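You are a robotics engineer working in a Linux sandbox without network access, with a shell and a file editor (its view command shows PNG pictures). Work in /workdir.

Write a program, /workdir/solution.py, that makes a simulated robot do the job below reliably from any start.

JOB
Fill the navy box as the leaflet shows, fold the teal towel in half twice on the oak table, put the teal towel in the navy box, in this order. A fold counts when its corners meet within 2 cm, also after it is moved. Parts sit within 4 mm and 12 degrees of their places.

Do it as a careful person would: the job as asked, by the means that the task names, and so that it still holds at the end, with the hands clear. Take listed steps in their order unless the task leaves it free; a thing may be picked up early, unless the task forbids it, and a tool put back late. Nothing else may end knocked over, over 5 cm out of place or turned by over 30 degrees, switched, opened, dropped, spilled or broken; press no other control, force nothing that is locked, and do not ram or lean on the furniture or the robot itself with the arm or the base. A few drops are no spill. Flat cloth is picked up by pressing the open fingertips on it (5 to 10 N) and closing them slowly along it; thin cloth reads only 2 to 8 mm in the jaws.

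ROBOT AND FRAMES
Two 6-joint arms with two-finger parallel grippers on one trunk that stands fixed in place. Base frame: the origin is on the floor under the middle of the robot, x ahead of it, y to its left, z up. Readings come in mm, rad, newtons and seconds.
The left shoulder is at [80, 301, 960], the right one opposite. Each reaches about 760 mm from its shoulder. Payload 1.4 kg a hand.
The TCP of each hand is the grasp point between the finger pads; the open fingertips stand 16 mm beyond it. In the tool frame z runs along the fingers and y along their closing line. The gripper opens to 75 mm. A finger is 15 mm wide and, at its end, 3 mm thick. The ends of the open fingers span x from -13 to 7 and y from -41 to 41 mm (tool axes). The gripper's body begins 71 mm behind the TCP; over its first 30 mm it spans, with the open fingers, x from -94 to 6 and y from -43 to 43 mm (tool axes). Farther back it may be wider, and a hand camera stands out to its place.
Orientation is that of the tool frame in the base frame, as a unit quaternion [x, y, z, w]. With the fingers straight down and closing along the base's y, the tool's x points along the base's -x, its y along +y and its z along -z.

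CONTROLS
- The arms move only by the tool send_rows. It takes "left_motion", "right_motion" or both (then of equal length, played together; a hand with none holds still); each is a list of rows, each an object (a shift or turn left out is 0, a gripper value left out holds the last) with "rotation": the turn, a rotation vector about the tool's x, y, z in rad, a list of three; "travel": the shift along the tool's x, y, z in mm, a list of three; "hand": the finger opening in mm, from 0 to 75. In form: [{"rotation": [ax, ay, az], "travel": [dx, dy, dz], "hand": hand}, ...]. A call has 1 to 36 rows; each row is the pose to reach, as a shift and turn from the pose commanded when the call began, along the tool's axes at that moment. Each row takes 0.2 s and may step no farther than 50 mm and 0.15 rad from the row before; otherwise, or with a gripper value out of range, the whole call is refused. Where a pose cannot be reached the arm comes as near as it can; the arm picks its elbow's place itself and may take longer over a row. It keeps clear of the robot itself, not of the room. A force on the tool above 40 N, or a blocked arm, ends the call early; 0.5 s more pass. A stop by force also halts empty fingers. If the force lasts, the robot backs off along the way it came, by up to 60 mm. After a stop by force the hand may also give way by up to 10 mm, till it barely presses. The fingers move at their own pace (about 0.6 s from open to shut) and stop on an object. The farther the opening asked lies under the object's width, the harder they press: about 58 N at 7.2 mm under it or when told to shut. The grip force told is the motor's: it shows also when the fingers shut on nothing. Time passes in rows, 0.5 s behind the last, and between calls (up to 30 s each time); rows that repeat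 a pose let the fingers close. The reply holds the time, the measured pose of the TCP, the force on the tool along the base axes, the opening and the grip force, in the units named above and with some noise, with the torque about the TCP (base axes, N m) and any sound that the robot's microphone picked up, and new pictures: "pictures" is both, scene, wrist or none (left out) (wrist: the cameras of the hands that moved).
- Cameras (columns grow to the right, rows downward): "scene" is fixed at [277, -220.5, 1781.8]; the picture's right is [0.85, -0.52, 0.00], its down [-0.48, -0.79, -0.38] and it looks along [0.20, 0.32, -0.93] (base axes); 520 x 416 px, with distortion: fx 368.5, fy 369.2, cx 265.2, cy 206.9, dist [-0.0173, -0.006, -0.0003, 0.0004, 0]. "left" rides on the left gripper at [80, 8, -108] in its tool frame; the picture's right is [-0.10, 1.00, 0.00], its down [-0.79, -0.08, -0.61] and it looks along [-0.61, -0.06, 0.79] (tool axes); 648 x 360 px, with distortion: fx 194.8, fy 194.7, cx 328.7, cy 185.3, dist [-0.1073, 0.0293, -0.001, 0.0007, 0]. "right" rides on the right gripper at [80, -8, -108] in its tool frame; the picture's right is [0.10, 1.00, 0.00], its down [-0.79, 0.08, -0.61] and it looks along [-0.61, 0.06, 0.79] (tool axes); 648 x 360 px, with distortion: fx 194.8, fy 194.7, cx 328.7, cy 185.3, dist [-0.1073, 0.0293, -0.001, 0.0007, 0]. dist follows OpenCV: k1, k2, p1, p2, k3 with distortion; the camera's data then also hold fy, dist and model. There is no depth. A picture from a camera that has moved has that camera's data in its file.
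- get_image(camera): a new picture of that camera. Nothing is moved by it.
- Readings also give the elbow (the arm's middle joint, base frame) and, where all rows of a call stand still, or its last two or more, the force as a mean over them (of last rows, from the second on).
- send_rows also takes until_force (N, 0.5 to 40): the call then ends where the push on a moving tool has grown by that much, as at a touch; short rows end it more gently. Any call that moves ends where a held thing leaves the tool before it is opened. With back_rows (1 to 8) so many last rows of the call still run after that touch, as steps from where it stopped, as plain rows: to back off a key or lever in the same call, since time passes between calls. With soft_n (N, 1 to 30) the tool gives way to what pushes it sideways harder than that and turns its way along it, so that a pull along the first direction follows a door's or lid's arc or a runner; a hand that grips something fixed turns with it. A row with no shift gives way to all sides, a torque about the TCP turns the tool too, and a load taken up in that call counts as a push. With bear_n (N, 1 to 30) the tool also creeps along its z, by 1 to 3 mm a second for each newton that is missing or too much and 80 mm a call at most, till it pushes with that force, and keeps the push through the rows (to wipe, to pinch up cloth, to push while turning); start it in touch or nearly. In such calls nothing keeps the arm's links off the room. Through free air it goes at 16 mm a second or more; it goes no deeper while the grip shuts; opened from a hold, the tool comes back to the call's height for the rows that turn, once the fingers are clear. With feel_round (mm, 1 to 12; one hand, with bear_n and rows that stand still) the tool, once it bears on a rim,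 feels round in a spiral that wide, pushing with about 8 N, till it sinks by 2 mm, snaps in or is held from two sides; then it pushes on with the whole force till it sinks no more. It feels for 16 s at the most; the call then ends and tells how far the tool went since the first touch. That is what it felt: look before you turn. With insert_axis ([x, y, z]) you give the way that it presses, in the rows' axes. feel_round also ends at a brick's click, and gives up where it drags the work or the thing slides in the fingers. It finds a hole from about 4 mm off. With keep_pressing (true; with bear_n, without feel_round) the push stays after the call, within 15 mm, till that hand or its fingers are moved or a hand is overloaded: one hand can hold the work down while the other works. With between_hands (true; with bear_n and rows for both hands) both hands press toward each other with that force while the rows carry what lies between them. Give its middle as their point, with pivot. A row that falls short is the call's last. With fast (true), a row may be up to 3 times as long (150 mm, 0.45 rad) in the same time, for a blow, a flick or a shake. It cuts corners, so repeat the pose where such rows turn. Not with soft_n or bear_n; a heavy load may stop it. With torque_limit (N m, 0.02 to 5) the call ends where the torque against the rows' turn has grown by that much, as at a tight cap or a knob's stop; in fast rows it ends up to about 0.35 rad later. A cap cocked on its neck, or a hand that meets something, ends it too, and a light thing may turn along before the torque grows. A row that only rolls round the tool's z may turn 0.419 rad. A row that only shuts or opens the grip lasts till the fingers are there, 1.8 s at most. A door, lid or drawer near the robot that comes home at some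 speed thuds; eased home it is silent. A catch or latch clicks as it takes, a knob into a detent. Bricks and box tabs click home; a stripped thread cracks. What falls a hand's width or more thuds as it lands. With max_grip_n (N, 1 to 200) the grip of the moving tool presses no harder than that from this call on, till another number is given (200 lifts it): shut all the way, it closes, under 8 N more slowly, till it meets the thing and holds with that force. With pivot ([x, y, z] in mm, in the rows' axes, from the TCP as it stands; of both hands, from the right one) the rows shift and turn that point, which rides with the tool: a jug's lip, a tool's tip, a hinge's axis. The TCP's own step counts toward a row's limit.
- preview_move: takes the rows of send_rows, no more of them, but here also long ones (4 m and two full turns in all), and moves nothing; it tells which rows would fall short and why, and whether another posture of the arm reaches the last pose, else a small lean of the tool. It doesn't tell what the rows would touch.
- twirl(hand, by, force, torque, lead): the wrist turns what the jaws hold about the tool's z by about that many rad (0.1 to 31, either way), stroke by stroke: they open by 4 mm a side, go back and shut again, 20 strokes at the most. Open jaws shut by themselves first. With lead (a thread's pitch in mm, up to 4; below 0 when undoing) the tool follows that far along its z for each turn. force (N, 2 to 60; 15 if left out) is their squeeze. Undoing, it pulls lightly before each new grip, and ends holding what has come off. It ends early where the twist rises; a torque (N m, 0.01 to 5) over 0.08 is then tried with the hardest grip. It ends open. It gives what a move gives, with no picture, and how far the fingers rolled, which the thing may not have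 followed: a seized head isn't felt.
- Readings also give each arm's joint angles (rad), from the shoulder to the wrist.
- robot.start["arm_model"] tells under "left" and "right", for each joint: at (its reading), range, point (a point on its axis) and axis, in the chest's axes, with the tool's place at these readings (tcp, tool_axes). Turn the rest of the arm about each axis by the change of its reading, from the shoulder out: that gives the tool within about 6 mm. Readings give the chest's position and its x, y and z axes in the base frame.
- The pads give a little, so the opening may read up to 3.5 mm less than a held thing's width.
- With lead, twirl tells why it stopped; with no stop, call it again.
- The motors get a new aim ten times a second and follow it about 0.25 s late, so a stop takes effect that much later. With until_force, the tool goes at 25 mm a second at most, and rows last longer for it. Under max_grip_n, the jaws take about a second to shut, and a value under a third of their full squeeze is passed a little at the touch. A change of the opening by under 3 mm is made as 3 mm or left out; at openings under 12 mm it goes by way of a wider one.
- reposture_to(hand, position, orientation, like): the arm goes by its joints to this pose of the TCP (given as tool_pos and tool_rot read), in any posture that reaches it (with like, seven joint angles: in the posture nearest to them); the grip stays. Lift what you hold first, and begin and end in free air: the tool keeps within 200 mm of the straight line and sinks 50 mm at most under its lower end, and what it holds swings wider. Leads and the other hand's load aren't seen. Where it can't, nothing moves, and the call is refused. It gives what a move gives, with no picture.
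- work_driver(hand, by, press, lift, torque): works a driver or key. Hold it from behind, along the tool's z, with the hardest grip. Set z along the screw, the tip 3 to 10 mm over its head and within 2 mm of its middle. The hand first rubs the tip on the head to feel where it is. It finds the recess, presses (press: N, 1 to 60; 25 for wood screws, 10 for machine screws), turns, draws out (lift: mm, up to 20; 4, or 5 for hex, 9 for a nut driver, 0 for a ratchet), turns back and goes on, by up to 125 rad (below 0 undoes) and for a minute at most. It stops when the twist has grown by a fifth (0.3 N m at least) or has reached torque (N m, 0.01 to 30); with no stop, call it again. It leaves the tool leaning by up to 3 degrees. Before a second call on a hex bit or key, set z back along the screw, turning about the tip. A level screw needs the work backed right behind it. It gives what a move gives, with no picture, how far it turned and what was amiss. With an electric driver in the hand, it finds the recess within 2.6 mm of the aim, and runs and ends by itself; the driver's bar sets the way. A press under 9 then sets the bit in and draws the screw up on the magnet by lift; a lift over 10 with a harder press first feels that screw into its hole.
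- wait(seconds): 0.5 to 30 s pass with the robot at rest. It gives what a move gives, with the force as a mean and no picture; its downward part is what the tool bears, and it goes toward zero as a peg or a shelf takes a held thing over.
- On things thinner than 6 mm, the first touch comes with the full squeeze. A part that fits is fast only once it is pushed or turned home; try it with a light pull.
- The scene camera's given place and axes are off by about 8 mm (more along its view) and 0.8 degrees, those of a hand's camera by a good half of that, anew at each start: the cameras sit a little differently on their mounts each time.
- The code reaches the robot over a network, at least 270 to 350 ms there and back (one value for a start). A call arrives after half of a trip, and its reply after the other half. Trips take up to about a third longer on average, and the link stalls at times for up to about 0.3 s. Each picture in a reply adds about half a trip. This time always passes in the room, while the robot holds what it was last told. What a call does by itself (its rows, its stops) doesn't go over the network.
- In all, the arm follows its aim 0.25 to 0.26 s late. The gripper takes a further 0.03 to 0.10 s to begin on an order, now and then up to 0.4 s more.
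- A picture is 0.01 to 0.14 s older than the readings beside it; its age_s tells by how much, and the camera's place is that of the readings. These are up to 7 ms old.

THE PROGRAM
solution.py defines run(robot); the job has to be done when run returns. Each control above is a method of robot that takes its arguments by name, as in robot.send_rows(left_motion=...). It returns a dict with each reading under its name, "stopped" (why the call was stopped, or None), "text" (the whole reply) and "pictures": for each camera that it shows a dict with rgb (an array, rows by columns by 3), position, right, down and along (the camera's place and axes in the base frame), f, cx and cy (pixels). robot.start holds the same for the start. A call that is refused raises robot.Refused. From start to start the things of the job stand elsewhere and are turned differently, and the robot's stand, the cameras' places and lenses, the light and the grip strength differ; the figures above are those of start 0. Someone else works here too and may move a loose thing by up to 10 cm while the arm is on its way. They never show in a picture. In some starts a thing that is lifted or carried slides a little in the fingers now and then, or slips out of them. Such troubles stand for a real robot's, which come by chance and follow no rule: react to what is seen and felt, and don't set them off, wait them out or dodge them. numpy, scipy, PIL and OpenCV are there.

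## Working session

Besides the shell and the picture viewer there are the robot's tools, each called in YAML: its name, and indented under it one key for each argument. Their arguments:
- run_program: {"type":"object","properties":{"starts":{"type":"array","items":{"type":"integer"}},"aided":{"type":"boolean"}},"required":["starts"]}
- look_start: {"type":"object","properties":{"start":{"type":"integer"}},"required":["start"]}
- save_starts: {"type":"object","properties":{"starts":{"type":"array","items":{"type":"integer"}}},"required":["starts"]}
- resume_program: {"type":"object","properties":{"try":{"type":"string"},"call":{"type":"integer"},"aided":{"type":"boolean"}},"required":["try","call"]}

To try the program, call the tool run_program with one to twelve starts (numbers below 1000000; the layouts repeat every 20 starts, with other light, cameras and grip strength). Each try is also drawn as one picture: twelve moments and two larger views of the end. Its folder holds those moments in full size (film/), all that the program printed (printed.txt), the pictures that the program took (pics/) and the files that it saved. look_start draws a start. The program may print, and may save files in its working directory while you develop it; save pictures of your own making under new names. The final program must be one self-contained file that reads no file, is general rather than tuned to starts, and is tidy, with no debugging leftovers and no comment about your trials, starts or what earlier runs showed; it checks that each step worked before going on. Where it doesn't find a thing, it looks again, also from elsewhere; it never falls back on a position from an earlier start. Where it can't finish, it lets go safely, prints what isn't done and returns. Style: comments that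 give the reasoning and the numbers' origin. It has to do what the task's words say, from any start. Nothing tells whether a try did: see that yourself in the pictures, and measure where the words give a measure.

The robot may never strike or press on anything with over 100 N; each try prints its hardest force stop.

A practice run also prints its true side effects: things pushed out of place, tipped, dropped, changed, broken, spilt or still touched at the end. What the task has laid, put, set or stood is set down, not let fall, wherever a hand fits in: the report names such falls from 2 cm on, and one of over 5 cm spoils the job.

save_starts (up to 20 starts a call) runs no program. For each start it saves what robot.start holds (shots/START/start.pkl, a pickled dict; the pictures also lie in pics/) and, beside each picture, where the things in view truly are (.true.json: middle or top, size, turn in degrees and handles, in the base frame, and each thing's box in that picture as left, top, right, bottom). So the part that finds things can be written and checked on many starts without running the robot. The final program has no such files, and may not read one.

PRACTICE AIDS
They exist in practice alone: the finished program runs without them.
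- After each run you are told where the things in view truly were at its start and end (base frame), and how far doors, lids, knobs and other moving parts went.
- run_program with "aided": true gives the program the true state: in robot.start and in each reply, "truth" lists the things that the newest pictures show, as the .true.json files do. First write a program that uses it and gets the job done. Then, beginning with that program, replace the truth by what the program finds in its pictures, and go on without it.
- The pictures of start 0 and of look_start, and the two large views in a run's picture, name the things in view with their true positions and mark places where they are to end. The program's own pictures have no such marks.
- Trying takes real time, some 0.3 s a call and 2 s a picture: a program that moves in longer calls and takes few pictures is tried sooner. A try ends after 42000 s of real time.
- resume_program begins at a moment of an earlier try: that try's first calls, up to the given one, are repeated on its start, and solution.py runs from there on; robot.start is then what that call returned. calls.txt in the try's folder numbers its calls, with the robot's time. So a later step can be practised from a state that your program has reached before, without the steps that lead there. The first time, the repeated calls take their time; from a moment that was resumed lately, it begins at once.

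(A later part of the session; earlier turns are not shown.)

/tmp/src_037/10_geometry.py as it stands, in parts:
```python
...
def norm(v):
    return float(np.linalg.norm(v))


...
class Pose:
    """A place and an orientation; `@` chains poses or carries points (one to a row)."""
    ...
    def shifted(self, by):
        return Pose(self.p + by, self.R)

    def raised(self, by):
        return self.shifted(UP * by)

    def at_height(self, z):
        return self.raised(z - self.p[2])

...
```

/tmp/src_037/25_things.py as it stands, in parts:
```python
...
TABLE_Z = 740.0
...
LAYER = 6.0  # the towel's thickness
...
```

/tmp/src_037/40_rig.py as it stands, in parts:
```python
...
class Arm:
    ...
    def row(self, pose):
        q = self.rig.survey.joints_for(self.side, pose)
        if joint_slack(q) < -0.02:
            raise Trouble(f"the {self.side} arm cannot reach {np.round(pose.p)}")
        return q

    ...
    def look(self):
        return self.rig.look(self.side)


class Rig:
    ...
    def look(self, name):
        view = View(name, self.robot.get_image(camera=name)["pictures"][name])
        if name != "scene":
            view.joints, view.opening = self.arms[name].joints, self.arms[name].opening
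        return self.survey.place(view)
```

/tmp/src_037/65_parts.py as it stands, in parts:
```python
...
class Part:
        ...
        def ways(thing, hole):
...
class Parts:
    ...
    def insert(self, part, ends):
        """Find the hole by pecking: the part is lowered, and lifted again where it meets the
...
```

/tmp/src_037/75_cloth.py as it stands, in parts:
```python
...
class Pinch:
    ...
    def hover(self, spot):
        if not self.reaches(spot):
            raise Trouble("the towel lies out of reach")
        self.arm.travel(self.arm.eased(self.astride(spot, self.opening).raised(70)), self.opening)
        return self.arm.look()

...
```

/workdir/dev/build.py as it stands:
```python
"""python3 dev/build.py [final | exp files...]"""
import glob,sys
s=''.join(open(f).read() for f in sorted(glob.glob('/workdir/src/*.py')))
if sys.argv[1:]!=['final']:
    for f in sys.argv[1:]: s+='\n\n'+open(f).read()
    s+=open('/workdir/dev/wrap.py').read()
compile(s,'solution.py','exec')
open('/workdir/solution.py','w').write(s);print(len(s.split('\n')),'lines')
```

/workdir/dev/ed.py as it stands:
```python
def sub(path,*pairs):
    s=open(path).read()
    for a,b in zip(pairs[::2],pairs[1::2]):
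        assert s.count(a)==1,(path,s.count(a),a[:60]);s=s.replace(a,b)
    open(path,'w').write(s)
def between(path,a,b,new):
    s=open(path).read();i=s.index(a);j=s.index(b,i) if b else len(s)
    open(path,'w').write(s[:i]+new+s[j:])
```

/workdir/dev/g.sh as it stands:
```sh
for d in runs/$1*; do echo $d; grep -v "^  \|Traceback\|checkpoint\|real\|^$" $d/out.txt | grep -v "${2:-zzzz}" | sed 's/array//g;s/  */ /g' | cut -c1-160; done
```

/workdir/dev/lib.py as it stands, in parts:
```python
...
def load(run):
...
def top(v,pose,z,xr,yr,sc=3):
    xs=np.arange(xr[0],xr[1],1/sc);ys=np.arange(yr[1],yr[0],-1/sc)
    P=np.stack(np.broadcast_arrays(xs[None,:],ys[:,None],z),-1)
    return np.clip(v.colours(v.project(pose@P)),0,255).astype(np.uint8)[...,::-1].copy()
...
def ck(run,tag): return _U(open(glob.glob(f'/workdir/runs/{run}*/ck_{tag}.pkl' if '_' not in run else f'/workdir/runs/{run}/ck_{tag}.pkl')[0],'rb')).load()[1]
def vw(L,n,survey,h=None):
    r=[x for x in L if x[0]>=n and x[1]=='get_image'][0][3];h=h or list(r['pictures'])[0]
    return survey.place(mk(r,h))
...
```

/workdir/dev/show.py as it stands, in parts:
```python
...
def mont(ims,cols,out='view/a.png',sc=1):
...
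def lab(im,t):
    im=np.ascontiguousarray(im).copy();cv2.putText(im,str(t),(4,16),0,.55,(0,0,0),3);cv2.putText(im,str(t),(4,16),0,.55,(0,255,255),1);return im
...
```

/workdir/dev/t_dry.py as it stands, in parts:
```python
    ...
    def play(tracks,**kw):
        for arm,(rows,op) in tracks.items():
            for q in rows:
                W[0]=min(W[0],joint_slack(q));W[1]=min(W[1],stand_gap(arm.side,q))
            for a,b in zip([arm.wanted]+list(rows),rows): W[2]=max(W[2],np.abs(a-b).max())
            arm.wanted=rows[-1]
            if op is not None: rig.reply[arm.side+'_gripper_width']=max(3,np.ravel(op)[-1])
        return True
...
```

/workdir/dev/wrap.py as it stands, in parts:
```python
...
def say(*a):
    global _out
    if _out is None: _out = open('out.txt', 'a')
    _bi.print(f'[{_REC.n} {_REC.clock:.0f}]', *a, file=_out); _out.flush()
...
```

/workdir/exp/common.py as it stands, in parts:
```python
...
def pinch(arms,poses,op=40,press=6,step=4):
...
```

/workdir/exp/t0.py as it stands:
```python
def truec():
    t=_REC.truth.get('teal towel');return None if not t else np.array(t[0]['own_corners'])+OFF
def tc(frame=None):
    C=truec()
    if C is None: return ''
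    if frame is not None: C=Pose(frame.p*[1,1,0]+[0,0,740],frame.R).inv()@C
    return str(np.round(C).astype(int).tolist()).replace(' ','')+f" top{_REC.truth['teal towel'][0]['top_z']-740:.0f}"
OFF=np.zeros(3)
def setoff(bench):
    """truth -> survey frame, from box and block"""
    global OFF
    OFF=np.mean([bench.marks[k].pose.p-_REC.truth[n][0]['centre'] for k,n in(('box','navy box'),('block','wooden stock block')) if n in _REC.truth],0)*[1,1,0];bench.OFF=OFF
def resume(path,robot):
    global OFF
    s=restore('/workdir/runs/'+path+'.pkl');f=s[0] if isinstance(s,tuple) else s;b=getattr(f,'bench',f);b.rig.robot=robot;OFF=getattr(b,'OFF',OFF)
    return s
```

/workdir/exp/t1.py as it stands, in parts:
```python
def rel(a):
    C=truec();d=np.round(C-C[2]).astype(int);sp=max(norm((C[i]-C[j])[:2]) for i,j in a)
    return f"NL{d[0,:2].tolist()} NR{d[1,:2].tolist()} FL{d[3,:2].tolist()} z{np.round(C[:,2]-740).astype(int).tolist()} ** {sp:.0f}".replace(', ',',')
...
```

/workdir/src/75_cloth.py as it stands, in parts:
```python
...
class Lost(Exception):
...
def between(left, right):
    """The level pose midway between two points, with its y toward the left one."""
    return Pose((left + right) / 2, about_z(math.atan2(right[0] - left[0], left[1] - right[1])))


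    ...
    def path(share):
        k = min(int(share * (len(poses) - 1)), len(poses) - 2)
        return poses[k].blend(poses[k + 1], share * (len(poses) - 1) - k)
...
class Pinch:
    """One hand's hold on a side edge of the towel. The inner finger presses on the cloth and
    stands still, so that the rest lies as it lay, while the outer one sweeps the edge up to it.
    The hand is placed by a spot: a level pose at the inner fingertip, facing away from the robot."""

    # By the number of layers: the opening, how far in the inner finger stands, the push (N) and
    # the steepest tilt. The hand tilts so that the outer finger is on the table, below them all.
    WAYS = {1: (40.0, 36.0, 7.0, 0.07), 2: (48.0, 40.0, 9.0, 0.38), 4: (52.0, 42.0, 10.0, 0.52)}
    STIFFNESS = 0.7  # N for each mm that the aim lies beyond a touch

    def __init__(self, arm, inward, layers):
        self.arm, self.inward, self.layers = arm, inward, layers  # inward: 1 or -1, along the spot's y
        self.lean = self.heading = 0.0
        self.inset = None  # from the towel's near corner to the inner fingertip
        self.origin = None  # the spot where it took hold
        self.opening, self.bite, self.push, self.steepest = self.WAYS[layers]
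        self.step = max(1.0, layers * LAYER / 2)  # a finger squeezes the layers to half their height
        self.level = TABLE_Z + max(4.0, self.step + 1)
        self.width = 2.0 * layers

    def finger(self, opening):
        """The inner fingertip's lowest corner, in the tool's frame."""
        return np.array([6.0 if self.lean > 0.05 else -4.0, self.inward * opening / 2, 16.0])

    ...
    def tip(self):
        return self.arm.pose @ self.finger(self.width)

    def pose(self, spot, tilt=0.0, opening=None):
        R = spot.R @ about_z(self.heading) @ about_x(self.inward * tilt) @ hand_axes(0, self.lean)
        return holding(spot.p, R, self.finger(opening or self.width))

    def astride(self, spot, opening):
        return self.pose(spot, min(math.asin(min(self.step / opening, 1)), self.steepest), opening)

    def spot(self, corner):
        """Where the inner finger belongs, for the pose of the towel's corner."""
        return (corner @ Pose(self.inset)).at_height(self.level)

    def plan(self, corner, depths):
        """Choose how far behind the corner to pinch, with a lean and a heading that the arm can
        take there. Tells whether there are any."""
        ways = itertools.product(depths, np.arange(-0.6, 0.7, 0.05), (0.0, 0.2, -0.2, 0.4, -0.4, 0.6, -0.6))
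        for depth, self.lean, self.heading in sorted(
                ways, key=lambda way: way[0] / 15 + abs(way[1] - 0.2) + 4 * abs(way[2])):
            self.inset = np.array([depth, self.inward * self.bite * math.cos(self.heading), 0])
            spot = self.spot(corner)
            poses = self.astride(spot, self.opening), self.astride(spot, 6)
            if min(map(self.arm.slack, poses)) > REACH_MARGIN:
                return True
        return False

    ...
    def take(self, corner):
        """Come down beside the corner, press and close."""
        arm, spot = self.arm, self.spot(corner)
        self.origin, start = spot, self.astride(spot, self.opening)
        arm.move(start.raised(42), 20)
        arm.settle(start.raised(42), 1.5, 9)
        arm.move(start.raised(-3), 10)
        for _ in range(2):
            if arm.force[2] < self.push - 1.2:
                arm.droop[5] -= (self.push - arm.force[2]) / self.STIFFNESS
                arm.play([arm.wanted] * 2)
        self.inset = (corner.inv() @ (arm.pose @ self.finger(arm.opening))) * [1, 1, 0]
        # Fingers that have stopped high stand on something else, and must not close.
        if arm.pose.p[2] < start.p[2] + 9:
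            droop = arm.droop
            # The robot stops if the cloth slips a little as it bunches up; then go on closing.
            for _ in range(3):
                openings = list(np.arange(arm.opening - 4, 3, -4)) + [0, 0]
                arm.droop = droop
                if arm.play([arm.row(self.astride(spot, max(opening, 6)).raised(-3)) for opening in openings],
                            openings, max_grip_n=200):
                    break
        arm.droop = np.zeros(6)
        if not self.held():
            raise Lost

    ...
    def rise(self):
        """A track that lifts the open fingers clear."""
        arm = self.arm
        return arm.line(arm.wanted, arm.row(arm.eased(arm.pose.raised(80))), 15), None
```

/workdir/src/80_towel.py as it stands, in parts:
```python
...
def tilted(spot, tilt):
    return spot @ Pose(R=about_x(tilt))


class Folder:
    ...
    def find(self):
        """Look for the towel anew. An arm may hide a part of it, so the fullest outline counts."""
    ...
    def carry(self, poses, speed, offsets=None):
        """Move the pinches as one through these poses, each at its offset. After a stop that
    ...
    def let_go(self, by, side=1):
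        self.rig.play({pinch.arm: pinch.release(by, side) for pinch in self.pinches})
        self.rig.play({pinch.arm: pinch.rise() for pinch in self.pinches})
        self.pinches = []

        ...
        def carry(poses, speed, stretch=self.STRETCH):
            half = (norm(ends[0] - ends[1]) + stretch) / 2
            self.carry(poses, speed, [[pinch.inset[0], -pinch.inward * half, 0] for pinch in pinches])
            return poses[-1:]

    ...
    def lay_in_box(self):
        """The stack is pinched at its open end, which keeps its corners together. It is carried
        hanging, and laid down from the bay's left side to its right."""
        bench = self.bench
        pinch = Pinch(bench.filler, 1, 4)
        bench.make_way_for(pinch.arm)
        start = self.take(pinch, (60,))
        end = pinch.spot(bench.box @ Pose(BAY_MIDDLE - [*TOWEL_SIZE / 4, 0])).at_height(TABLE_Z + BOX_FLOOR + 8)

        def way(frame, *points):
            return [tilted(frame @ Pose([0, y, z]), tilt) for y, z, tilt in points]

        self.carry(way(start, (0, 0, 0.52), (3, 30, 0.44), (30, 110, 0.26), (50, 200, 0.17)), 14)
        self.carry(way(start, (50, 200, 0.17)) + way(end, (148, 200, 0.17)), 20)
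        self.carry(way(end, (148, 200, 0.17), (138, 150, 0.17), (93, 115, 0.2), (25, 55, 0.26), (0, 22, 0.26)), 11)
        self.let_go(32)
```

resume_program:
  try: "038_start17"
  call: 75
  aided: true

```text
start 17: the program ran to its end; ended at 326 s after 71 calls; force stops 0; side effects: none; picture: runs/039_start17/film.png
truly, at the start (base frame, mm): white gift ball middle [365.0, 292.0, 761.0], turned -100.0 degrees; yellow gift ball middle [588.0, 487.0, 761.0], turned 61.0 degrees; pink gift ball middle [456.0, 528.0, 761.0], turned -142.0 degrees; orange golf tee middle [443.0, 314.0, 781.0], turned -85.0 degrees; orange golf tee middle [478.0, 318.0, 781.0], turned -85.0 degrees; orange golf tee middle [513.0, 321.0, 781.0], turned -85.0 degrees; orange golf tee middle [549.0, 324.0, 781.0], turned -85.0 degrees; silver pitch repairer middle [597.0, 327.0, 782.0], turned -85.0 degrees; red ball marker middle [647.0, 332.0, 766.0], turned -85.0 degrees; teal towel middle [576.0, 66.0, 743.0], its own corners [[437.0, 267.0, 743.0], [429.0, -113.0, 743.0], [706.0, -129.0, 743.0], [714.0, 251.0, 745.0]], 100% lying open; oak table top [690.0, 50.0, 740.0], turned -90.0 degrees; navy box top [611.0, -285.0, 746.0], turned -90.0 degrees; navy box middle [550.0, -285.0, 757.0], turned -90.0 degrees; wooden stock block middle [545.0, 360.0, 751.0], turned -85.0 degrees
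truly, at the end (base frame, mm): white gift ball middle [365.0, 292.0, 761.0], turned -100.0 degrees; yellow gift ball middle [588.0, 487.0, 761.0], turned 61.0 degrees; pink gift ball middle [456.0, 528.0, 761.0], turned -142.0 degrees; orange golf tee middle [443.0, 314.0, 781.0], turned -85.0 degrees; orange golf tee middle [478.0, 318.0, 781.0], turned -85.0 degrees; orange golf tee middle [513.0, 321.0, 781.0], turned -85.0 degrees; orange golf tee middle [549.0, 324.0, 781.0], turned -85.0 degrees; silver pitch repairer middle [597.0, 327.0, 782.0], turned -85.0 degrees; red ball marker middle [647.0, 332.0, 766.0], turned -85.0 degrees; teal towel middle [471.0, 8.0, 756.0], its own corners [[404.0, -87.0, 744.0], [461.0, -91.0, 745.0], [514.0, -63.0, 743.0], [402.0, -76.0, 751.0]], 28% lying open; oak table top [690.0, 50.0, 740.0], turned -90.0 degrees; navy box top [611.0, -287.0, 746.0], turned -90.0 degrees; wooden stock block middle [545.0, 360.0, 751.0], turned -85.0 degrees; navy box middle [550.0, -287.0, 757.0], turned -90.0 degrees
```

```bash
cd /workdir && sh dev/g.sh 039; python3 - <<'E'
import sys;sys.path.insert(0,'dev')
from lib import *
L=load('039');ims=[];k=0
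for n,nm,kw,r in L:
    if nm=='get_image' and 'right' in r['pictures']:
        if r['right_gripper_width']<25: ims.append(lab(r['pictures']['right']['rgb'][:240,180:500,::-1].copy(),str(n)))
mont(ims,3)
E
```

```text
runs/039_start17
[75 162] --- (52, 42, 10, 0.52) 12
[83 184] take r 4 err [ 6. -3.] inset [61. 42.] tip [71. 46.] op 8.0 F 5.0 0.20/0.0
[84 184] tipz 17.386369601188562 13.181011860175204
[86 188] up 7.5 NL[-58,24] NR[-37,19] FL[-42,41] z[227,222,198,243] ** 63
[89 197] down 7.5 NL[-50,-10] NR[-29,-16] FL[-37,4] z[45,34,3,62] ** 51
[93 205] end [147.5 187.5] NL[-52,-18] NR[-42,-17] FL[-43,-11] z[17,7,3,37] ** 55
[93 205] --- (52, 42, 12, 0.62) 18
[101 227] take r 4 err [-3. -3.] inset [62. 45.] tip [72. 47.] op 8.5 F 4.0 0.20/0.0
[102 227] tipz 16.955611671837573 12.01328595329403
[104 232] up 8.2 NL[-50,2] NR[-15,1] FL[-58,39] z[230,207,181,240] ** 70
[107 240] down 8.2 NL[-47,-15] NR[-22,-20] FL[-42,-1] z[55,26,3,55] ** 49
[111 249] end [143.66 190.06] NL[-50,-23] NR[-43,-20] FL[-46,-8] z[19,9,3,36] ** 55
[111 249] --- (68, 56, 12, 0.55) 18
[119 266] take r 4 err [-2. -3.] inset [60. 58.] tip [69. 61.] op 10.2 F 3.0 0.20/0.0
[120 266] tipz 16.65699895912462 11.718440929545295
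[122 271] up 10.0 NL[-49,11] NR[-20,5] FL[-55,47] z[244,210,174,248] ** 72
[125 280] down 10.0 NL[-41,-25] NR[-16,-30] FL[-40,-8] z[63,19,3,60] ** 48
[129 288] end [142.5 192.5] NL[-48,-38] NR[-45,-36] FL[-45,-20] z[22,9,3,39] ** 61
[129 288] --- (44, 34, 12, 0.7) 18
[136 304] take r 4 err [-2. -2.] inset [58. 34.] tip [71. 38.] op 7.0 F 3.0 0.20/0.0
[137 304] tipz 21.097406604228468 16.121827130261636
[139 308] up 6.0 NL[-85,42] NR[-78,38] FL[-109,84] z[220,206,78,227] ** 138
[142 317] down 5.5 NL[-111,-12] NR[-54,-33] FL[-111,-4] z[47,11,3,47] ** 112
[146 326] end [161.35 181.95] NL[-110,-24] NR[-53,-28] FL[-112,-13] z[4,5,3,11] ** 113
```

View /workdir/view/a.png

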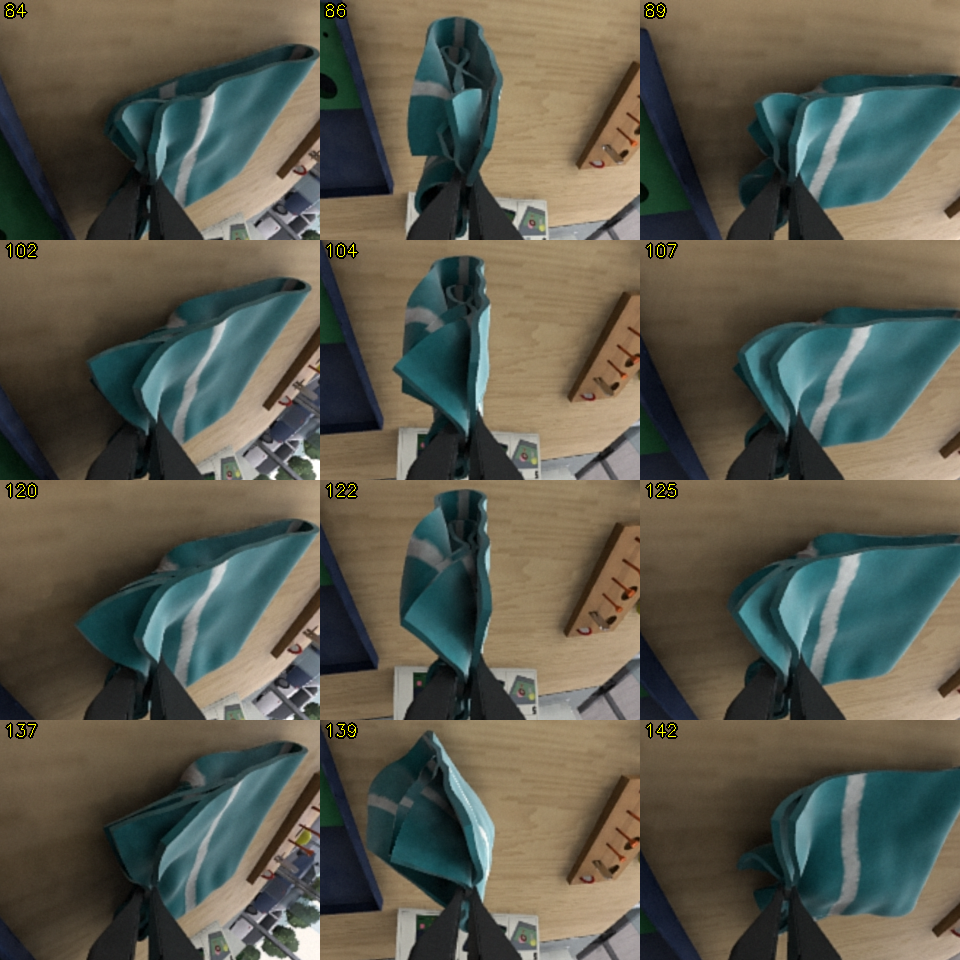

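```bash
cd /workdir
python3 - <<'E'
import sys;sys.path.insert(0,'dev')
from ed import *
sub('src/75_cloth.py','2: (48.0, 40.0, 9.0, 0.38), 4: (52.0, 42.0, 10.0, 0.52)}','2: (48.0, 40.0, 9.0, 0.45), 4: (56.0, 46.0, 10.0, 0.62)}',
'''        self.step = max(1.0, layers * LAYER / 2)  # a finger squeezes the layers to half their height
        self.level = TABLE_Z + max(4.0, self.step + 1)
        self.width = 2.0 * layers
''','''        self.step = 0.8 * layers * LAYER if layers > 1 else 1.0  # a finger squeezes a pile by a fifth
        self.level = TABLE_Z + max(4.0, layers * LAYER / 2 + 1)
        self.width = {1: 4.0, 2: 8.0, 4: 12.0}[layers]
''','''        return self.pose(spot, min(math.asin(min(self.step / opening, 1)), self.steepest), opening)
''','''        opening = max(opening, self.width + 3)
        tilt = min(math.asin(min(self.step / opening, 1)), self.steepest)
        return self.pose(spot.at_height(TABLE_Z + max(4, opening * math.sin(tilt) + 1)), tilt, opening)
''','self.astride(spot, max(opening, 6)).raised(-3)','self.astride(spot, opening).raised(-3)','self.astride(spot, 6)\n','self.astride(spot, 0)\n')
sub('src/80_towel.py','(0, 0, 0.52), (3, 30, 0.44)','(0, 0, pinch.steepest), (3, 30, 0.5)')
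E
cat > exp/p.py <<'E'
def run(robot):
    f=resume('038_start19/ck_f2',robot);b=f.bench
    for k in range(3):
        p=Pinch(b.filler,1,4)
        start=f.take(p,(50,));p.arm.look();say('tipz',round(p.tip[2]-740),round((p.arm.pose@(p.finger(p.arm.opening)*[1,-1,1]))[2]-740))
        def way(frame,*points): return [tilted(frame@Pose([0,y,z]),t) for y,z,t in points]
        f.carry(way(start,(0,0,p.steepest),(3,30,.5),(30,110,.26),(50,200,.17)),14);p.arm.look();say('up',p.arm.opening,rel(F2))
        end=start.at_height(748).shifted([0,20,0])
        f.carry(way(start,(50,200,.17))+way(end,(148,200,.17)),20)
        f.carry(way(end,(148,200,.17),(138,150,.17),(93,115,.2),(25,55,.26),(0,22,.26)),11);p.arm.look();say('down',p.arm.opening,rel(F2))
        f.let_go(32);f.find();say('end',f.size,rel(F2))
E
python3 dev/build.py exp/t0.py exp/t1.py exp/p.py
cat > dev/held.py <<'E'
from lib import *
L=load(sys.argv[1]);h=sys.argv[2];ims=[]
for n,nm,kw,r in L:
    if nm=='get_image' and h in r['pictures'] and r[h+'_gripper_width']<25: ims.append(lab(r['pictures'][h]['rgb'][:240,180:500,::-1].copy(),str(n)))
mont(ims[:int(sys.argv[3])],3)
E
```

```text
2283 lines
```

resume_program:
  try: "038_start19"
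  call: 75
  aided: true

```text
start 19: the program ran to its end; ended at 268 s after 51 calls; force stops 1, the hardest at 40 N; side effects: none; picture: runs/040_start19/film.png
truly, at the start (base frame, mm): white gift ball middle [636.0, 490.0, 761.0], turned 135.0 degrees; yellow gift ball middle [420.0, 573.0, 761.0], turned -119.0 degrees; pink gift ball middle [538.0, 363.0, 761.0], turned -115.0 degrees; orange golf tee middle [230.0, 382.0, 781.0], turned -87.0 degrees; orange golf tee middle [265.0, 385.0, 781.0], turned -87.0 degrees; orange golf tee middle [301.0, 387.0, 781.0], turned -87.0 degrees; orange golf tee middle [337.0, 388.0, 781.0], turned -87.0 degrees; silver pitch repairer middle [385.0, 390.0, 782.0], turned -87.0 degrees; red ball marker middle [435.0, 392.0, 766.0], turned -87.0 degrees; teal towel middle [389.0, 139.0, 743.0], its own corners [[238.0, 331.0, 743.0], [253.0, -49.0, 743.0], [531.0, -48.0, 743.0], [516.0, 332.0, 745.0]], 100% lying open; oak table top [540.0, 100.0, 740.0], turned -90.0 degrees; navy box top [461.0, -235.0, 746.0], turned -90.0 degrees; wooden stock block middle [334.0, 425.0, 751.0], turned -87.0 degrees; navy box middle [400.0, -235.0, 757.0], turned -90.0 degrees
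truly, at the end (base frame, mm): white gift ball middle [636.0, 490.0, 761.0], turned 135.0 degrees; yellow gift ball middle [420.0, 573.0, 761.0], turned -119.0 degrees; pink gift ball middle [538.0, 363.0, 761.0], turned -115.0 degrees; orange golf tee middle [230.0, 382.0, 781.0], turned -87.0 degrees; orange golf tee middle [265.0, 385.0, 781.0], turned -87.0 degrees; orange golf tee middle [301.0, 387.0, 781.0], turned -87.0 degrees; orange golf tee middle [337.0, 388.0, 781.0], turned -87.0 degrees; silver pitch repairer middle [385.0, 390.0, 782.0], turned -87.0 degrees; red ball marker middle [435.0, 392.0, 766.0], turned -87.0 degrees; teal towel middle [308.0, 121.0, 753.0], its own corners [[277.0, 13.0, 760.0], [284.0, 11.0, 748.0], [270.0, 13.0, 743.0], [284.0, 25.0, 767.0]], 28% lying open; oak table top [540.0, 100.0, 740.0], turned -90.0 degrees; navy box top [461.0, -235.0, 746.0], turned -90.0 degrees; wooden stock block middle [334.0, 425.0, 751.0], turned -87.0 degrees; navy box middle [400.0, -235.0, 757.0], turned -90.0 degrees
```

```bash
cd /workdir && sh dev/g.sh 040; python3 dev/held.py 040 right 6
```

```text
runs/040_start19
[81 169] take r 4 err [ 3. -3.] inset [49. 46.] tip [60. 54.] op 15.1 F 6.0 0.20/0.0
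[82 169] tipz 16 8
[84 173] up 8.7 NL[-36,33] NR[-6,12] FL[-19,54] z[238,210,199,246] ** 57
[87 182] down 8.7 NL[-32,13] NR[-3,1] FL[-18,34] z[52,19,3,62] ** 38
[91 190] end [150.5 193.12] NL[2,-4] NR[10,-3] FL[12,1] z[20,8,3,26] ** 12
[98 207] take r 4 err [3. 0.] inset [50. 47.] tip [62. 54.] op 10.4 F 5.0 0.20/0.0
[99 207] tipz 17 10
[101 211] up 10.1 NL[-15,29] NR[-1,15] FL[-2,40] z[247,236,210,249] ** 40
[104 219] down 10.1 NL[-12,21] NR[2,11] FL[-1,35] z[63,52,24,67] ** 35
[108 228] end [151.44 192.63] NL[6,-1] NR[14,-2] FL[16,8] z[19,8,3,25] ** 18
[115 243] ! stopped in row 8 (right hand): the force on the tool passed its limit at 40 N (the readings are from after the stop); the commanded pose is now the 
[116 246] take r 4 err [2. 1.] inset [50. 47.] tip [63. 53.] op 11.4 F 5.0 0.20/0.0
[117 246] tipz 19 12
[119 250] up 9.7 NL[-18,26] NR[9,11] FL[-6,36] z[247,207,203,247] ** 36
[122 258] down 9.7 NL[-18,22] NR[8,12] FL[-6,32] z[63,22,17,63] ** 33
[126 268] end [151.12 193.48] NL[7,0] NR[14,-2] FL[14,12] z[20,8,3,27] ** 18
```

View /workdir/view/a.png

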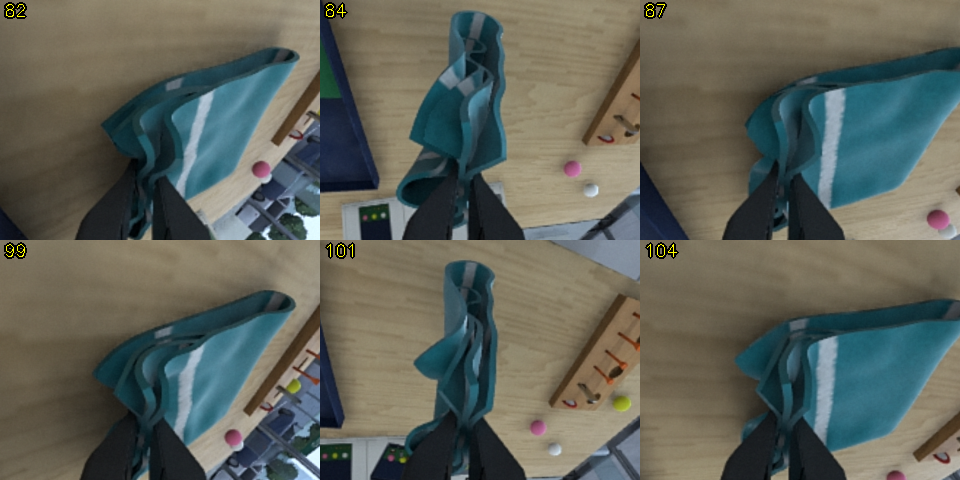

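```bash
cd /workdir && cat > exp/p.py <<'E'
def trial(f,ways,depth=50,dy=20):
        b=f.bench;Pinch.WAYS[4]=ways;p=Pinch(b.filler,1,4);p.held=lambda:1.4<p.arm.opening<35;say('---',ways)
        start=f.take(p,(depth,));p.arm.look();say('tipz',round(p.tip[2]-740),round((p.arm.pose@(p.finger(p.arm.opening)*[1,-1,1]))[2]-740))
        def way(frame,*points): return [tilted(frame@Pose([0,y,z]),t) for y,z,t in points]
        f.carry(way(start,(0,0,p.steepest),(3,30,p.steepest*.8),(30,110,.26),(50,200,.17)),14);p.arm.look();say('up',p.arm.opening,rel(F2))
        end=start.at_height(748).shifted([0,dy,0]);k=(190-ways[1])/148
        f.carry(way(start,(50,200,.17))+way(end,(148*k,200,.17)),20)
        f.carry(way(end,(148*k,200,.17),(138*k,150*k,.17),(93*k,115*k,.2),(25,55,.26),(0,22,.26)),11);p.arm.look();say('down',p.arm.opening,rel(F2))
        f.let_go(ways[0]-16);f.find();say('end',f.size,rel(F2))
def run(robot):
    f=resume('038_start19/ck_f2',robot)
    trial(f,(75,66,10,.5),60,40);trial(f,(75,66,10,.62),60,20);trial(f,(70,61,10,.85),60,0)
E
python3 dev/build.py exp/t0.py exp/t1.py exp/p.py
```

```text
2284 lines
```

resume_program:
  try: "038_start19"
  call: 75
  aided: true

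```text
start 19: the program ran to its end; ended at 275 s after 55 calls; force stops 2, the hardest at 40 N; side effects: none; picture: runs/041_start19/film.png
truly, at the start (base frame, mm): white gift ball middle [636.0, 490.0, 761.0], turned 135.0 degrees; yellow gift ball middle [420.0, 573.0, 761.0], turned -119.0 degrees; pink gift ball middle [538.0, 363.0, 761.0], turned -115.0 degrees; orange golf tee middle [230.0, 382.0, 781.0], turned -87.0 degrees; orange golf tee middle [265.0, 385.0, 781.0], turned -87.0 degrees; orange golf tee middle [301.0, 387.0, 781.0], turned -87.0 degrees; orange golf tee middle [337.0, 388.0, 781.0], turned -87.0 degrees; silver pitch repairer middle [385.0, 390.0, 782.0], turned -87.0 degrees; red ball marker middle [435.0, 392.0, 766.0], turned -87.0 degrees; teal towel middle [389.0, 139.0, 743.0], its own corners [[238.0, 331.0, 743.0], [253.0, -49.0, 743.0], [531.0, -48.0, 743.0], [516.0, 332.0, 745.0]], 100% lying open; oak table top [540.0, 100.0, 740.0], turned -90.0 degrees; navy box top [461.0, -235.0, 746.0], turned -90.0 degrees; wooden stock block middle [334.0, 425.0, 751.0], turned -87.0 degrees; navy box middle [400.0, -235.0, 757.0], turned -90.0 degrees
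truly, at the end (base frame, mm): white gift ball middle [636.0, 490.0, 761.0], turned 135.0 degrees; yellow gift ball middle [420.0, 573.0, 761.0], turned -119.0 degrees; pink gift ball middle [538.0, 363.0, 761.0], turned -115.0 degrees; orange golf tee middle [230.0, 382.0, 781.0], turned -87.0 degrees; orange golf tee middle [265.0, 385.0, 781.0], turned -87.0 degrees; orange golf tee middle [301.0, 387.0, 781.0], turned -87.0 degrees; orange golf tee middle [337.0, 388.0, 781.0], turned -87.0 degrees; silver pitch repairer middle [385.0, 390.0, 782.0], turned -87.0 degrees; red ball marker middle [435.0, 392.0, 766.0], turned -87.0 degrees; teal towel middle [326.0, 123.0, 753.0], its own corners [[272.0, 25.0, 755.0], [279.0, 19.0, 749.0], [283.0, 20.0, 743.0], [277.0, 35.0, 763.0]], 27% lying open; oak table top [540.0, 100.0, 740.0], turned -90.0 degrees; navy box top [461.0, -235.0, 746.0], turned -90.0 degrees; wooden stock block middle [334.0, 425.0, 751.0], turned -87.0 degrees; navy box middle [400.0, -235.0, 757.0], turned -90.0 degrees
```

```bash
cd /workdir && sh dev/g.sh 041; python3 dev/held.py 041 right 9
```

```text
runs/041_start19
[75 155] --- (75, 66, 10, 0.5)
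[80 168] ! stopped in row 15 (right hand): the held thing left the tool; the commanded pose is now the measured one []
[81 170] take r 4 err [ 3. -3.] inset [58. 65.] tip [70. 75.] op 12.5 F 6.0 0.20/0.0
[82 170] tipz 18 11
[84 174] up 12.0 NL[-15,9] NR[-3,5] FL[-11,54] z[230,209,200,258] ** 55
[87 182] down 12.0 NL[-17,6] NR[-6,5] FL[-17,47] z[47,24,14,74] ** 50
[91 191] end [148.99 188.49] NL[-6,-3] NR[-1,-4] FL[-1,6] z[15,8,3,23] ** 10
[91 191] --- (75, 66, 10, 0.62)
[100 209] ! stopped in row 13 (right hand): the force on the tool passed its limit at 40 N (the readings are from after the stop); the commanded pose is now the
[101 212] take r 4 err [-1. -3.] inset [58. 64.] tip [73. 76.] op 12.0 F 6.0 0.20/0.0
[102 212] tipz 18 10
[104 216] up 11.3 NL[-12,4] NR[1,1] FL[-17,41] z[232,210,204,256] ** 44
[107 224] down 11.2 NL[-14,3] NR[0,2] FL[-20,33] z[46,27,21,70] ** 39
[111 234] end [146.38 186.69] NL[-9,4] NR[-1,0] FL[-4,14] z[15,9,3,24] ** 15
[111 234] --- (70, 61, 10, 0.85)
[119 250] ! stopped in row 11 (right hand): the force on the tool passed its limit at 40 N (the readings are from after the stop); the commanded pose is now the
[120 253] take r 4 err [-1. 2.] inset [59. 60.] tip [73. 69.] op 11.1 F 5.0 0.20/0.0
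[121 253] tipz 18 9
[123 257] up 10.3 NL[-27,5] NR[-1,-1] FL[-35,42] z[236,211,205,246] ** 55
[126 265] down 10.3 NL[-28,7] NR[-1,-1] FL[-26,24] z[54,22,16,58] ** 35
[130 274] end [146.88 189.41] NL[-11,5] NR[-4,-1] FL[-6,15] z[15,9,3,23] ** 16
```

View /workdir/view/a.png

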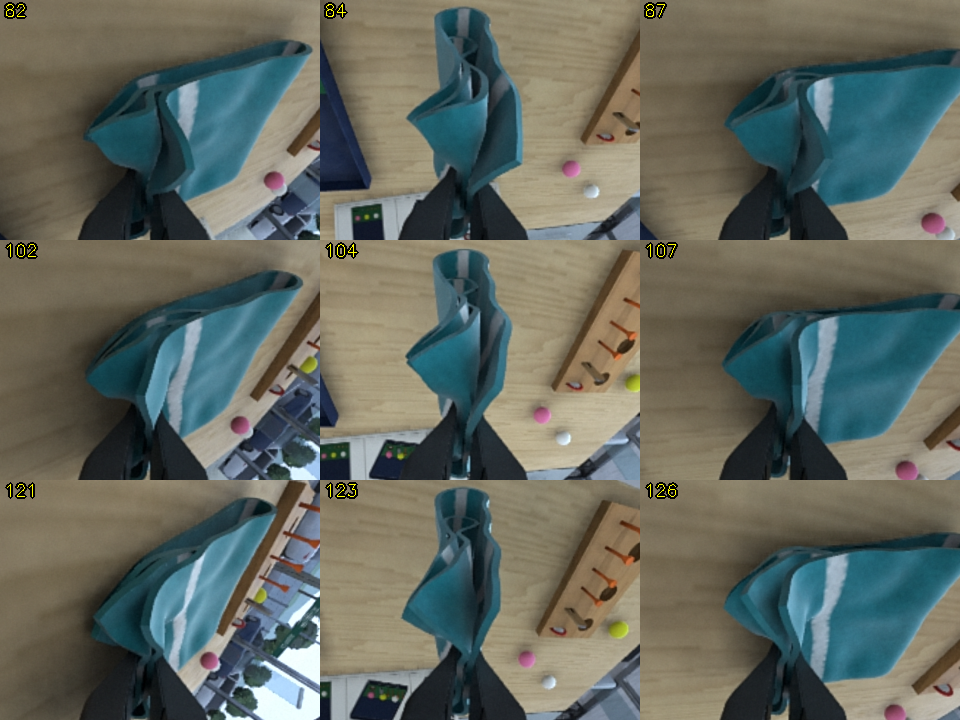

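```bash
cd /workdir && python3 - <<'E'
import sys;sys.path.insert(0,'dev')
from lib import *
for run,ns in(('041',(80,99,100,101,119,120)),('040',(115,))):
  for n,nm,kw,r in load(run):
    if n in ns and nm=='send_rows':
        print(n,len(kw['right_motion']),[round(x['hand']) for x in kw['right_motion'] if 'hand' in x][-8:],r['right_gripper_width'],r['right_finger_force'],r['right_ft_force'],r['right_ft_torque'],r['right_tool_pos'])
        if n==100: print(r['text'][:700])
E
```

```text
80 19 [27, 23, 19, 15, 11, 7, 0, 0] 12.4 35.2 [0.1, -0.5, 2.3] [-0.04, 0.03, 0.0] [347.3, 13.1, 778.0]
99 2 [] 75.0 0.1 [-2.0, -2.3, 7.7] [-0.33, 0.05, -0.06] [333.8, 26.0, 771.9]
100 19 [27, 23, 19, 15, 11, 7, 0, 0] 21.4 2.7 [-0.3, -0.8, 0.9] [-0.02, 0.01, 0.0] [341.9, 32.6, 773.5]
clock: 209.2
left_tool_pos: [211.5, 522.3, 957.4]
left_tool_rot: [-0.458, 0.884, 0.053, 0.081]
left_ft_force: [0.4, 0.1, 0.4]
left_ft_torque: [-0.01, -0.02, 0.02]
left_gripper_width: 35.8
left_finger_force: 0.0
left_joint angles: [-0.96, -0.017, 0.0, 1.916, 1.051, 1.59, -0.005]
left_elbow: [69.1, 312.9, 1223.9]
right_tool_pos: [341.9, 32.6, 773.5]
right_tool_rot: [-0.004, 0.944, 0.314, 0.096]
right_ft_force: [-0.3, -0.8, 0.9]
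right_ft_torque: [-0.02, 0.01, 0.0]
right_gripper_width: 21.4
right_finger_force: 2.7
right_joint angles: [0.665, 0.642, 0.0, 2.068, -0.141, 1.206, 0.766]
right_elbow: [200.0, -189.9, 1171.8]
right joints allow a turn about the tool's z of: [1.222, -2.967]
chest positio
101 6 [17, 13, 9, 5, 0, 0] 12.0 53.8 [0.2, -2.3, 5.6] [-0.09, -0.04, 0.01] [345.2, 61.7, 773.0]
119 19 [23, 19, 15, 11, 7, 3, 0, 0] 25.7 1.3 [0.8, -0.9, 0.5] [0.03, 0.01, 0.0] [338.0, 57.6, 774.1]
120 9 [22, 22, 18, 14, 10, 6, 0, 0] 11.1 53.8 [0.9, -1.9, 5.1] [-0.13, 0.02, -0.04] [339.5, 79.7, 770.8]
115 15 [24, 20, 16, 12, 8, 4, 0, 0] 23.4 1.7 [0.0, -0.4, 1.3] [0.01, -0.05, 0.01] [320.2, 29.3, 771.6]
```

```bash
cd /workdir && python3 - <<'E'
import sys;sys.path.insert(0,'dev')
from lib import *
ims=[]
for s in (13,17,19):
    L=load(f'038_start{s}');f=ck(f'038_start{s}','f1');S=f.rig.survey
    n0=[n for n,nm,kw,r in L if nm=='get_image' and 'scene' in r['pictures'] and 58<n<66][0]
    n=[n for n,nm,kw,r in L if nm=='get_image' and n>n0][0]
    v=vw(L,n,S);ims.append(lab(top(v,f.frame,9,(-100,100),(-200,220),1.6).transpose(1,0,2)[::-1].copy(),str(s)))
    v=vw(L,n0,S);ims.append(top(v,f.frame,9,(-100,100),(-210,210),1.6).transpose(1,0,2)[::-1].copy())
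mont(ims,2)
E
```

```text
(no output)
```

View /workdir/view/a.png

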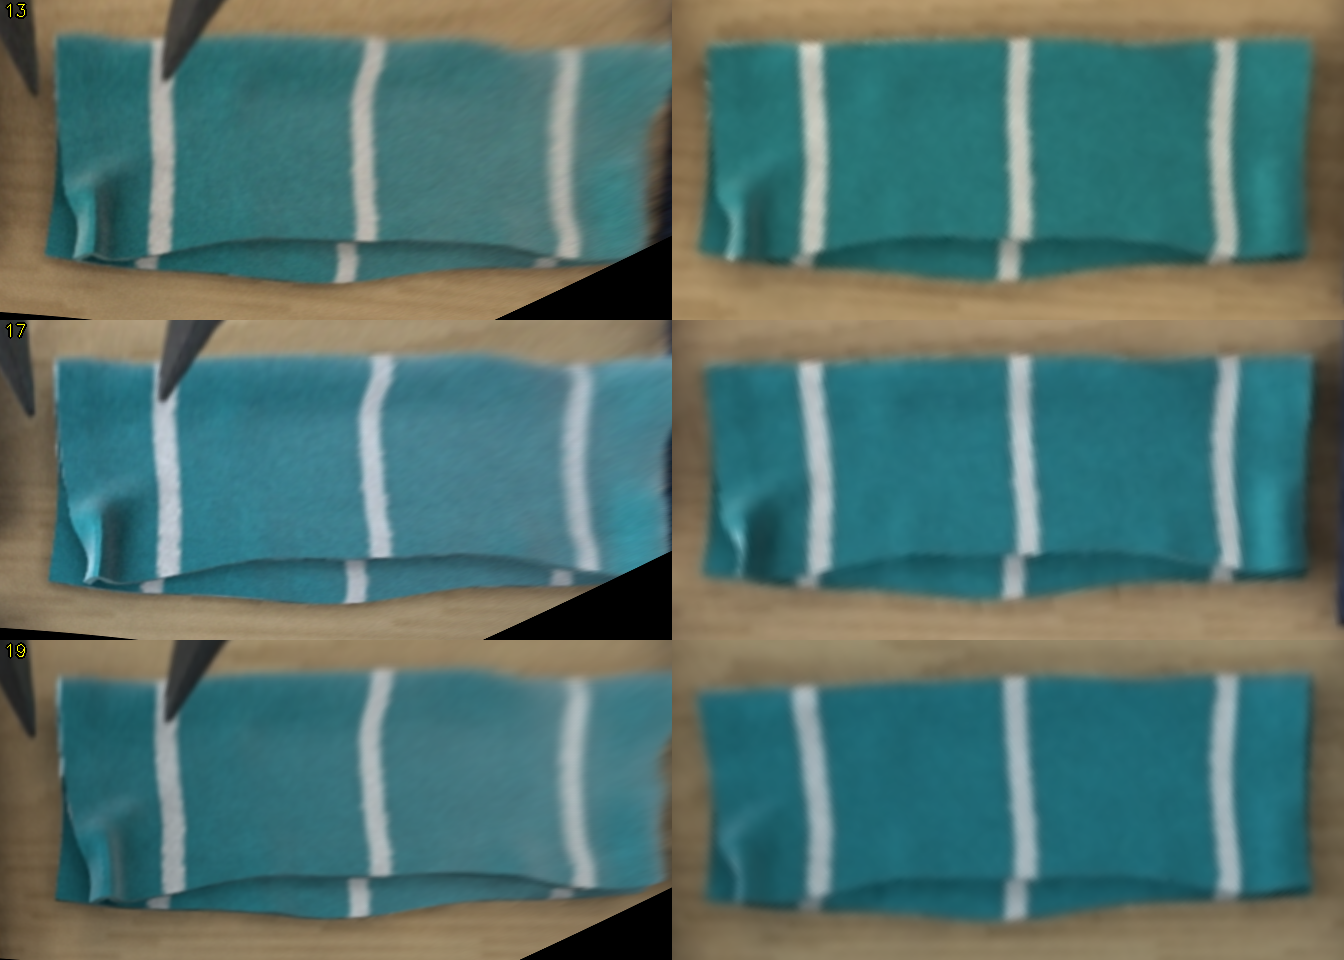

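```bash
cd /workdir
python3 - <<'E'
import sys;sys.path.insert(0,'dev')
from ed import *
sub('src/75_cloth.py','2: (48.0, 40.0, 9.0, 0.45), 4: (56.0, 46.0, 10.0, 0.62)}','2: (54.0, 46.0, 9.0, 0.42), 4: (75.0, 66.0, 10.0, 0.48)}')
E
cat > exp/p.py <<'E'
def run(robot):
    f=resume('038_start19/ck_f1',robot);b=f.bench;rig=f.rig
    def track(p,spot,pts):
        return [p.arm.row(p.pose(spot@Pose([0,-p.inward*y,z]),t,o)) for y,z,o,t in pts],[o for _,_,o,_ in pts]
    def ramp(*keys,n=4):
        return [tuple(np.array(a)+(np.array(c)-a)*(k+1)/n) for a,c in zip(keys,keys[1:]) for k in range(n)]
    V={'wipe':ramp((0,18,4,0),(0,18,56,0),(0,11,56,0),(36,11,20,0),(36,40,30,0)),
       'tilt':ramp((0,18,4,0),(0,22,4,-.6),(0,22,44,-.6),(0,60,44,-.3),n=5),
       'press':ramp((0,18,4,0),(0,18,48,0),(0,40,48,0),(18,40,30,0),(18,9,30,0),(30,9,18,0),(30,40,18,0),n=3),
       'small':ramp((0,18,4,0),(0,18,44,0),(0,60,44,0))}
    for name,pts in V.items():
        if name=='small': Pinch.WAYS[1]=(28,24,7,.07)
        C=truec();ps=[Pinch(rig.left,-1,1),Pinch(rig.right,1,1)]
        for p,c in zip(ps,C):
            f.hover(p,(12,));p.arm.look();c=Pose(truec()[0 if p.inward<0 else 1],f.frame.R);p.plan(c,(12,))
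            p.astride=(lambda p:lambda s,o:Pinch.astride(p,s,o).raised(5))(p);f.pinches.append(p);p.take(c)
        foot=between(C[3],C[2]).at_height(740);half=(norm(ps[0].tip-ps[1].tip)+12)/2;offs=[[12,half,0],[12,-half,0]]
        f.carry([foot.raised(10),foot@Pose([15,0,60]),foot@Pose([0,0,25]),foot.raised(18)],10,offs)
        rig.play({p.arm:track(p,foot@Pose(o),pts) for p,o in zip(ps,offs)})
        rig.play({p.arm:p.rise() for p in ps});f.pinches=[];ps[0].arm.look();C=truec()
        say('==',name,'half',round(half),'len',round(norm(C[0]-C[1])),'L',(C[0]-C[3])[:2],'R',(C[1]-C[2])[:2],C[:,2]-740)
E
python3 dev/build.py exp/t0.py exp/t1.py exp/p.py
```

```text
2293 lines
```

resume_program:
  try: "038_start19"
  call: 62
  aided: true

```text
start 19: the program ran to its end; ended at 265 s after 70 calls; force stops 0; side effects: none; picture: runs/042_start19/film.png
truly, at the start (base frame, mm): white gift ball middle [636.0, 490.0, 761.0], turned 135.0 degrees; yellow gift ball middle [420.0, 573.0, 761.0], turned -119.0 degrees; pink gift ball middle [538.0, 363.0, 761.0], turned -115.0 degrees; orange golf tee middle [230.0, 382.0, 781.0], turned -87.0 degrees; orange golf tee middle [265.0, 385.0, 781.0], turned -87.0 degrees; orange golf tee middle [301.0, 387.0, 781.0], turned -87.0 degrees; orange golf tee middle [337.0, 388.0, 781.0], turned -87.0 degrees; silver pitch repairer middle [385.0, 390.0, 782.0], turned -87.0 degrees; red ball marker middle [435.0, 392.0, 766.0], turned -87.0 degrees; teal towel middle [389.0, 139.0, 743.0], its own corners [[238.0, 331.0, 743.0], [253.0, -49.0, 743.0], [531.0, -48.0, 743.0], [516.0, 332.0, 745.0]], 100% lying open; oak table top [540.0, 100.0, 740.0], turned -90.0 degrees; navy box top [461.0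, -235.0, 746.0], turned -90.0 degrees; wooden stock block middle [334.0, 425.0, 751.0], turned -87.0 degrees; navy box middle [400.0, -235.0, 757.0], turned -90.0 degrees
truly, at the end (base frame, mm): white gift ball middle [636.0, 490.0, 761.0], turned 135.0 degrees; yellow gift ball middle [420.0, 573.0, 761.0], turned -119.0 degrees; pink gift ball middle [538.0, 363.0, 761.0], turned -115.0 degrees; orange golf tee middle [230.0, 382.0, 781.0], turned -87.0 degrees; orange golf tee middle [265.0, 385.0, 781.0], turned -87.0 degrees; orange golf tee middle [301.0, 387.0, 781.0], turned -87.0 degrees; orange golf tee middle [337.0, 388.0, 781.0], turned -87.0 degrees; silver pitch repairer middle [385.0, 390.0, 782.0], turned -87.0 degrees; red ball marker middle [435.0, 392.0, 766.0], turned -87.0 degrees; teal towel middle [339.0, 122.0, 746.0], its own corners [[281.0, 314.0, 757.0], [267.0, -61.0, 757.0], [261.0, -64.0, 743.0], [285.0, 312.0, 746.0]], 53% lying open; oak table top [540.0, 100.0, 740.0], turned -90.0 degrees; navy box top [461.0, -235.0, 746.0], turned -90.0 degrees; wooden stock block middle [334.0, 425.0, 751.0], turned -87.0 degrees; navy box middle [400.0, -235.0, 757.0], turned -90.0 degrees; leaflet middle [717.0, -7.0, 873.0], turned -82.0 degrees
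```

```bash
cd /workdir && sh dev/g.sh 042
```

```text
runs/042_start19
[69 138] take l 1 err [0. 0.] inset [ 12. -36.] tip [ 12. -32.] op 7.5 F 7.0 0.10/0.0
[75 151] take r 1 err [0. 0.] inset [10. 36.] tip [12. 35.] op 6.0 F 6.0 0.10/0.0
[79 160] == wipe half 149 len 379 L [-5. -2.] R [ 8. -3.] [8. 9. 4. 3.]
[86 173] take l 1 err [0. 0.] inset [ 11. -35.] tip [ 12. -33.] op 5.0 F 9.0 0.10/0.0
[92 183] take r 1 err [0. 0.] inset [10. 37.] tip [13. 37.] op 4.5 F 4.0 0.10/0.0
[94 188] ! None ['left hand out of reach, approached as far as the arm can: row 5 (row 5: the arm would meet the other arm; short by 1.0 mm and 0.087 rad)', 'ri
[95 189] ! None ['right hand out of reach, approached as far as the arm can: row 1 (row 1: the arm would meet the other arm; short by 5.0 mm and 0.0 rad)']
[96 189] == tilt half 158 len 306 L [-4. -5.] R [6. 9.] [34. 27. 18. 29.]
[103 202] take l 1 err [0. 0.] inset [ 10. -36.] tip [ 13. -33.] op 4.2 F 8.0 0.15/0.0
[111 221] take r 1 err [0. 0.] inset [12. 37.] tip [14. 35.] op 7.7 F 7.0 0.05/0.0
[115 231] == press half 156 len 379 L [3. 9.] R [9. 3.] [12. 9. 3. 4.]
[121 241] take l 1 err [0. 0.] inset [ 11. -24.] tip [ 11. -23.] op 2.8 F 9.0 0.20/0.0
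[128 257] take r 1 err [0. 0.] inset [11. 24.] tip [11. 22.] op 4.3 F 5.0 -0.05/0.0
[132 265] == small half 172 len 375 L [-4. 2.] R [6. 3.] [17. 17. 3. 6.]
```

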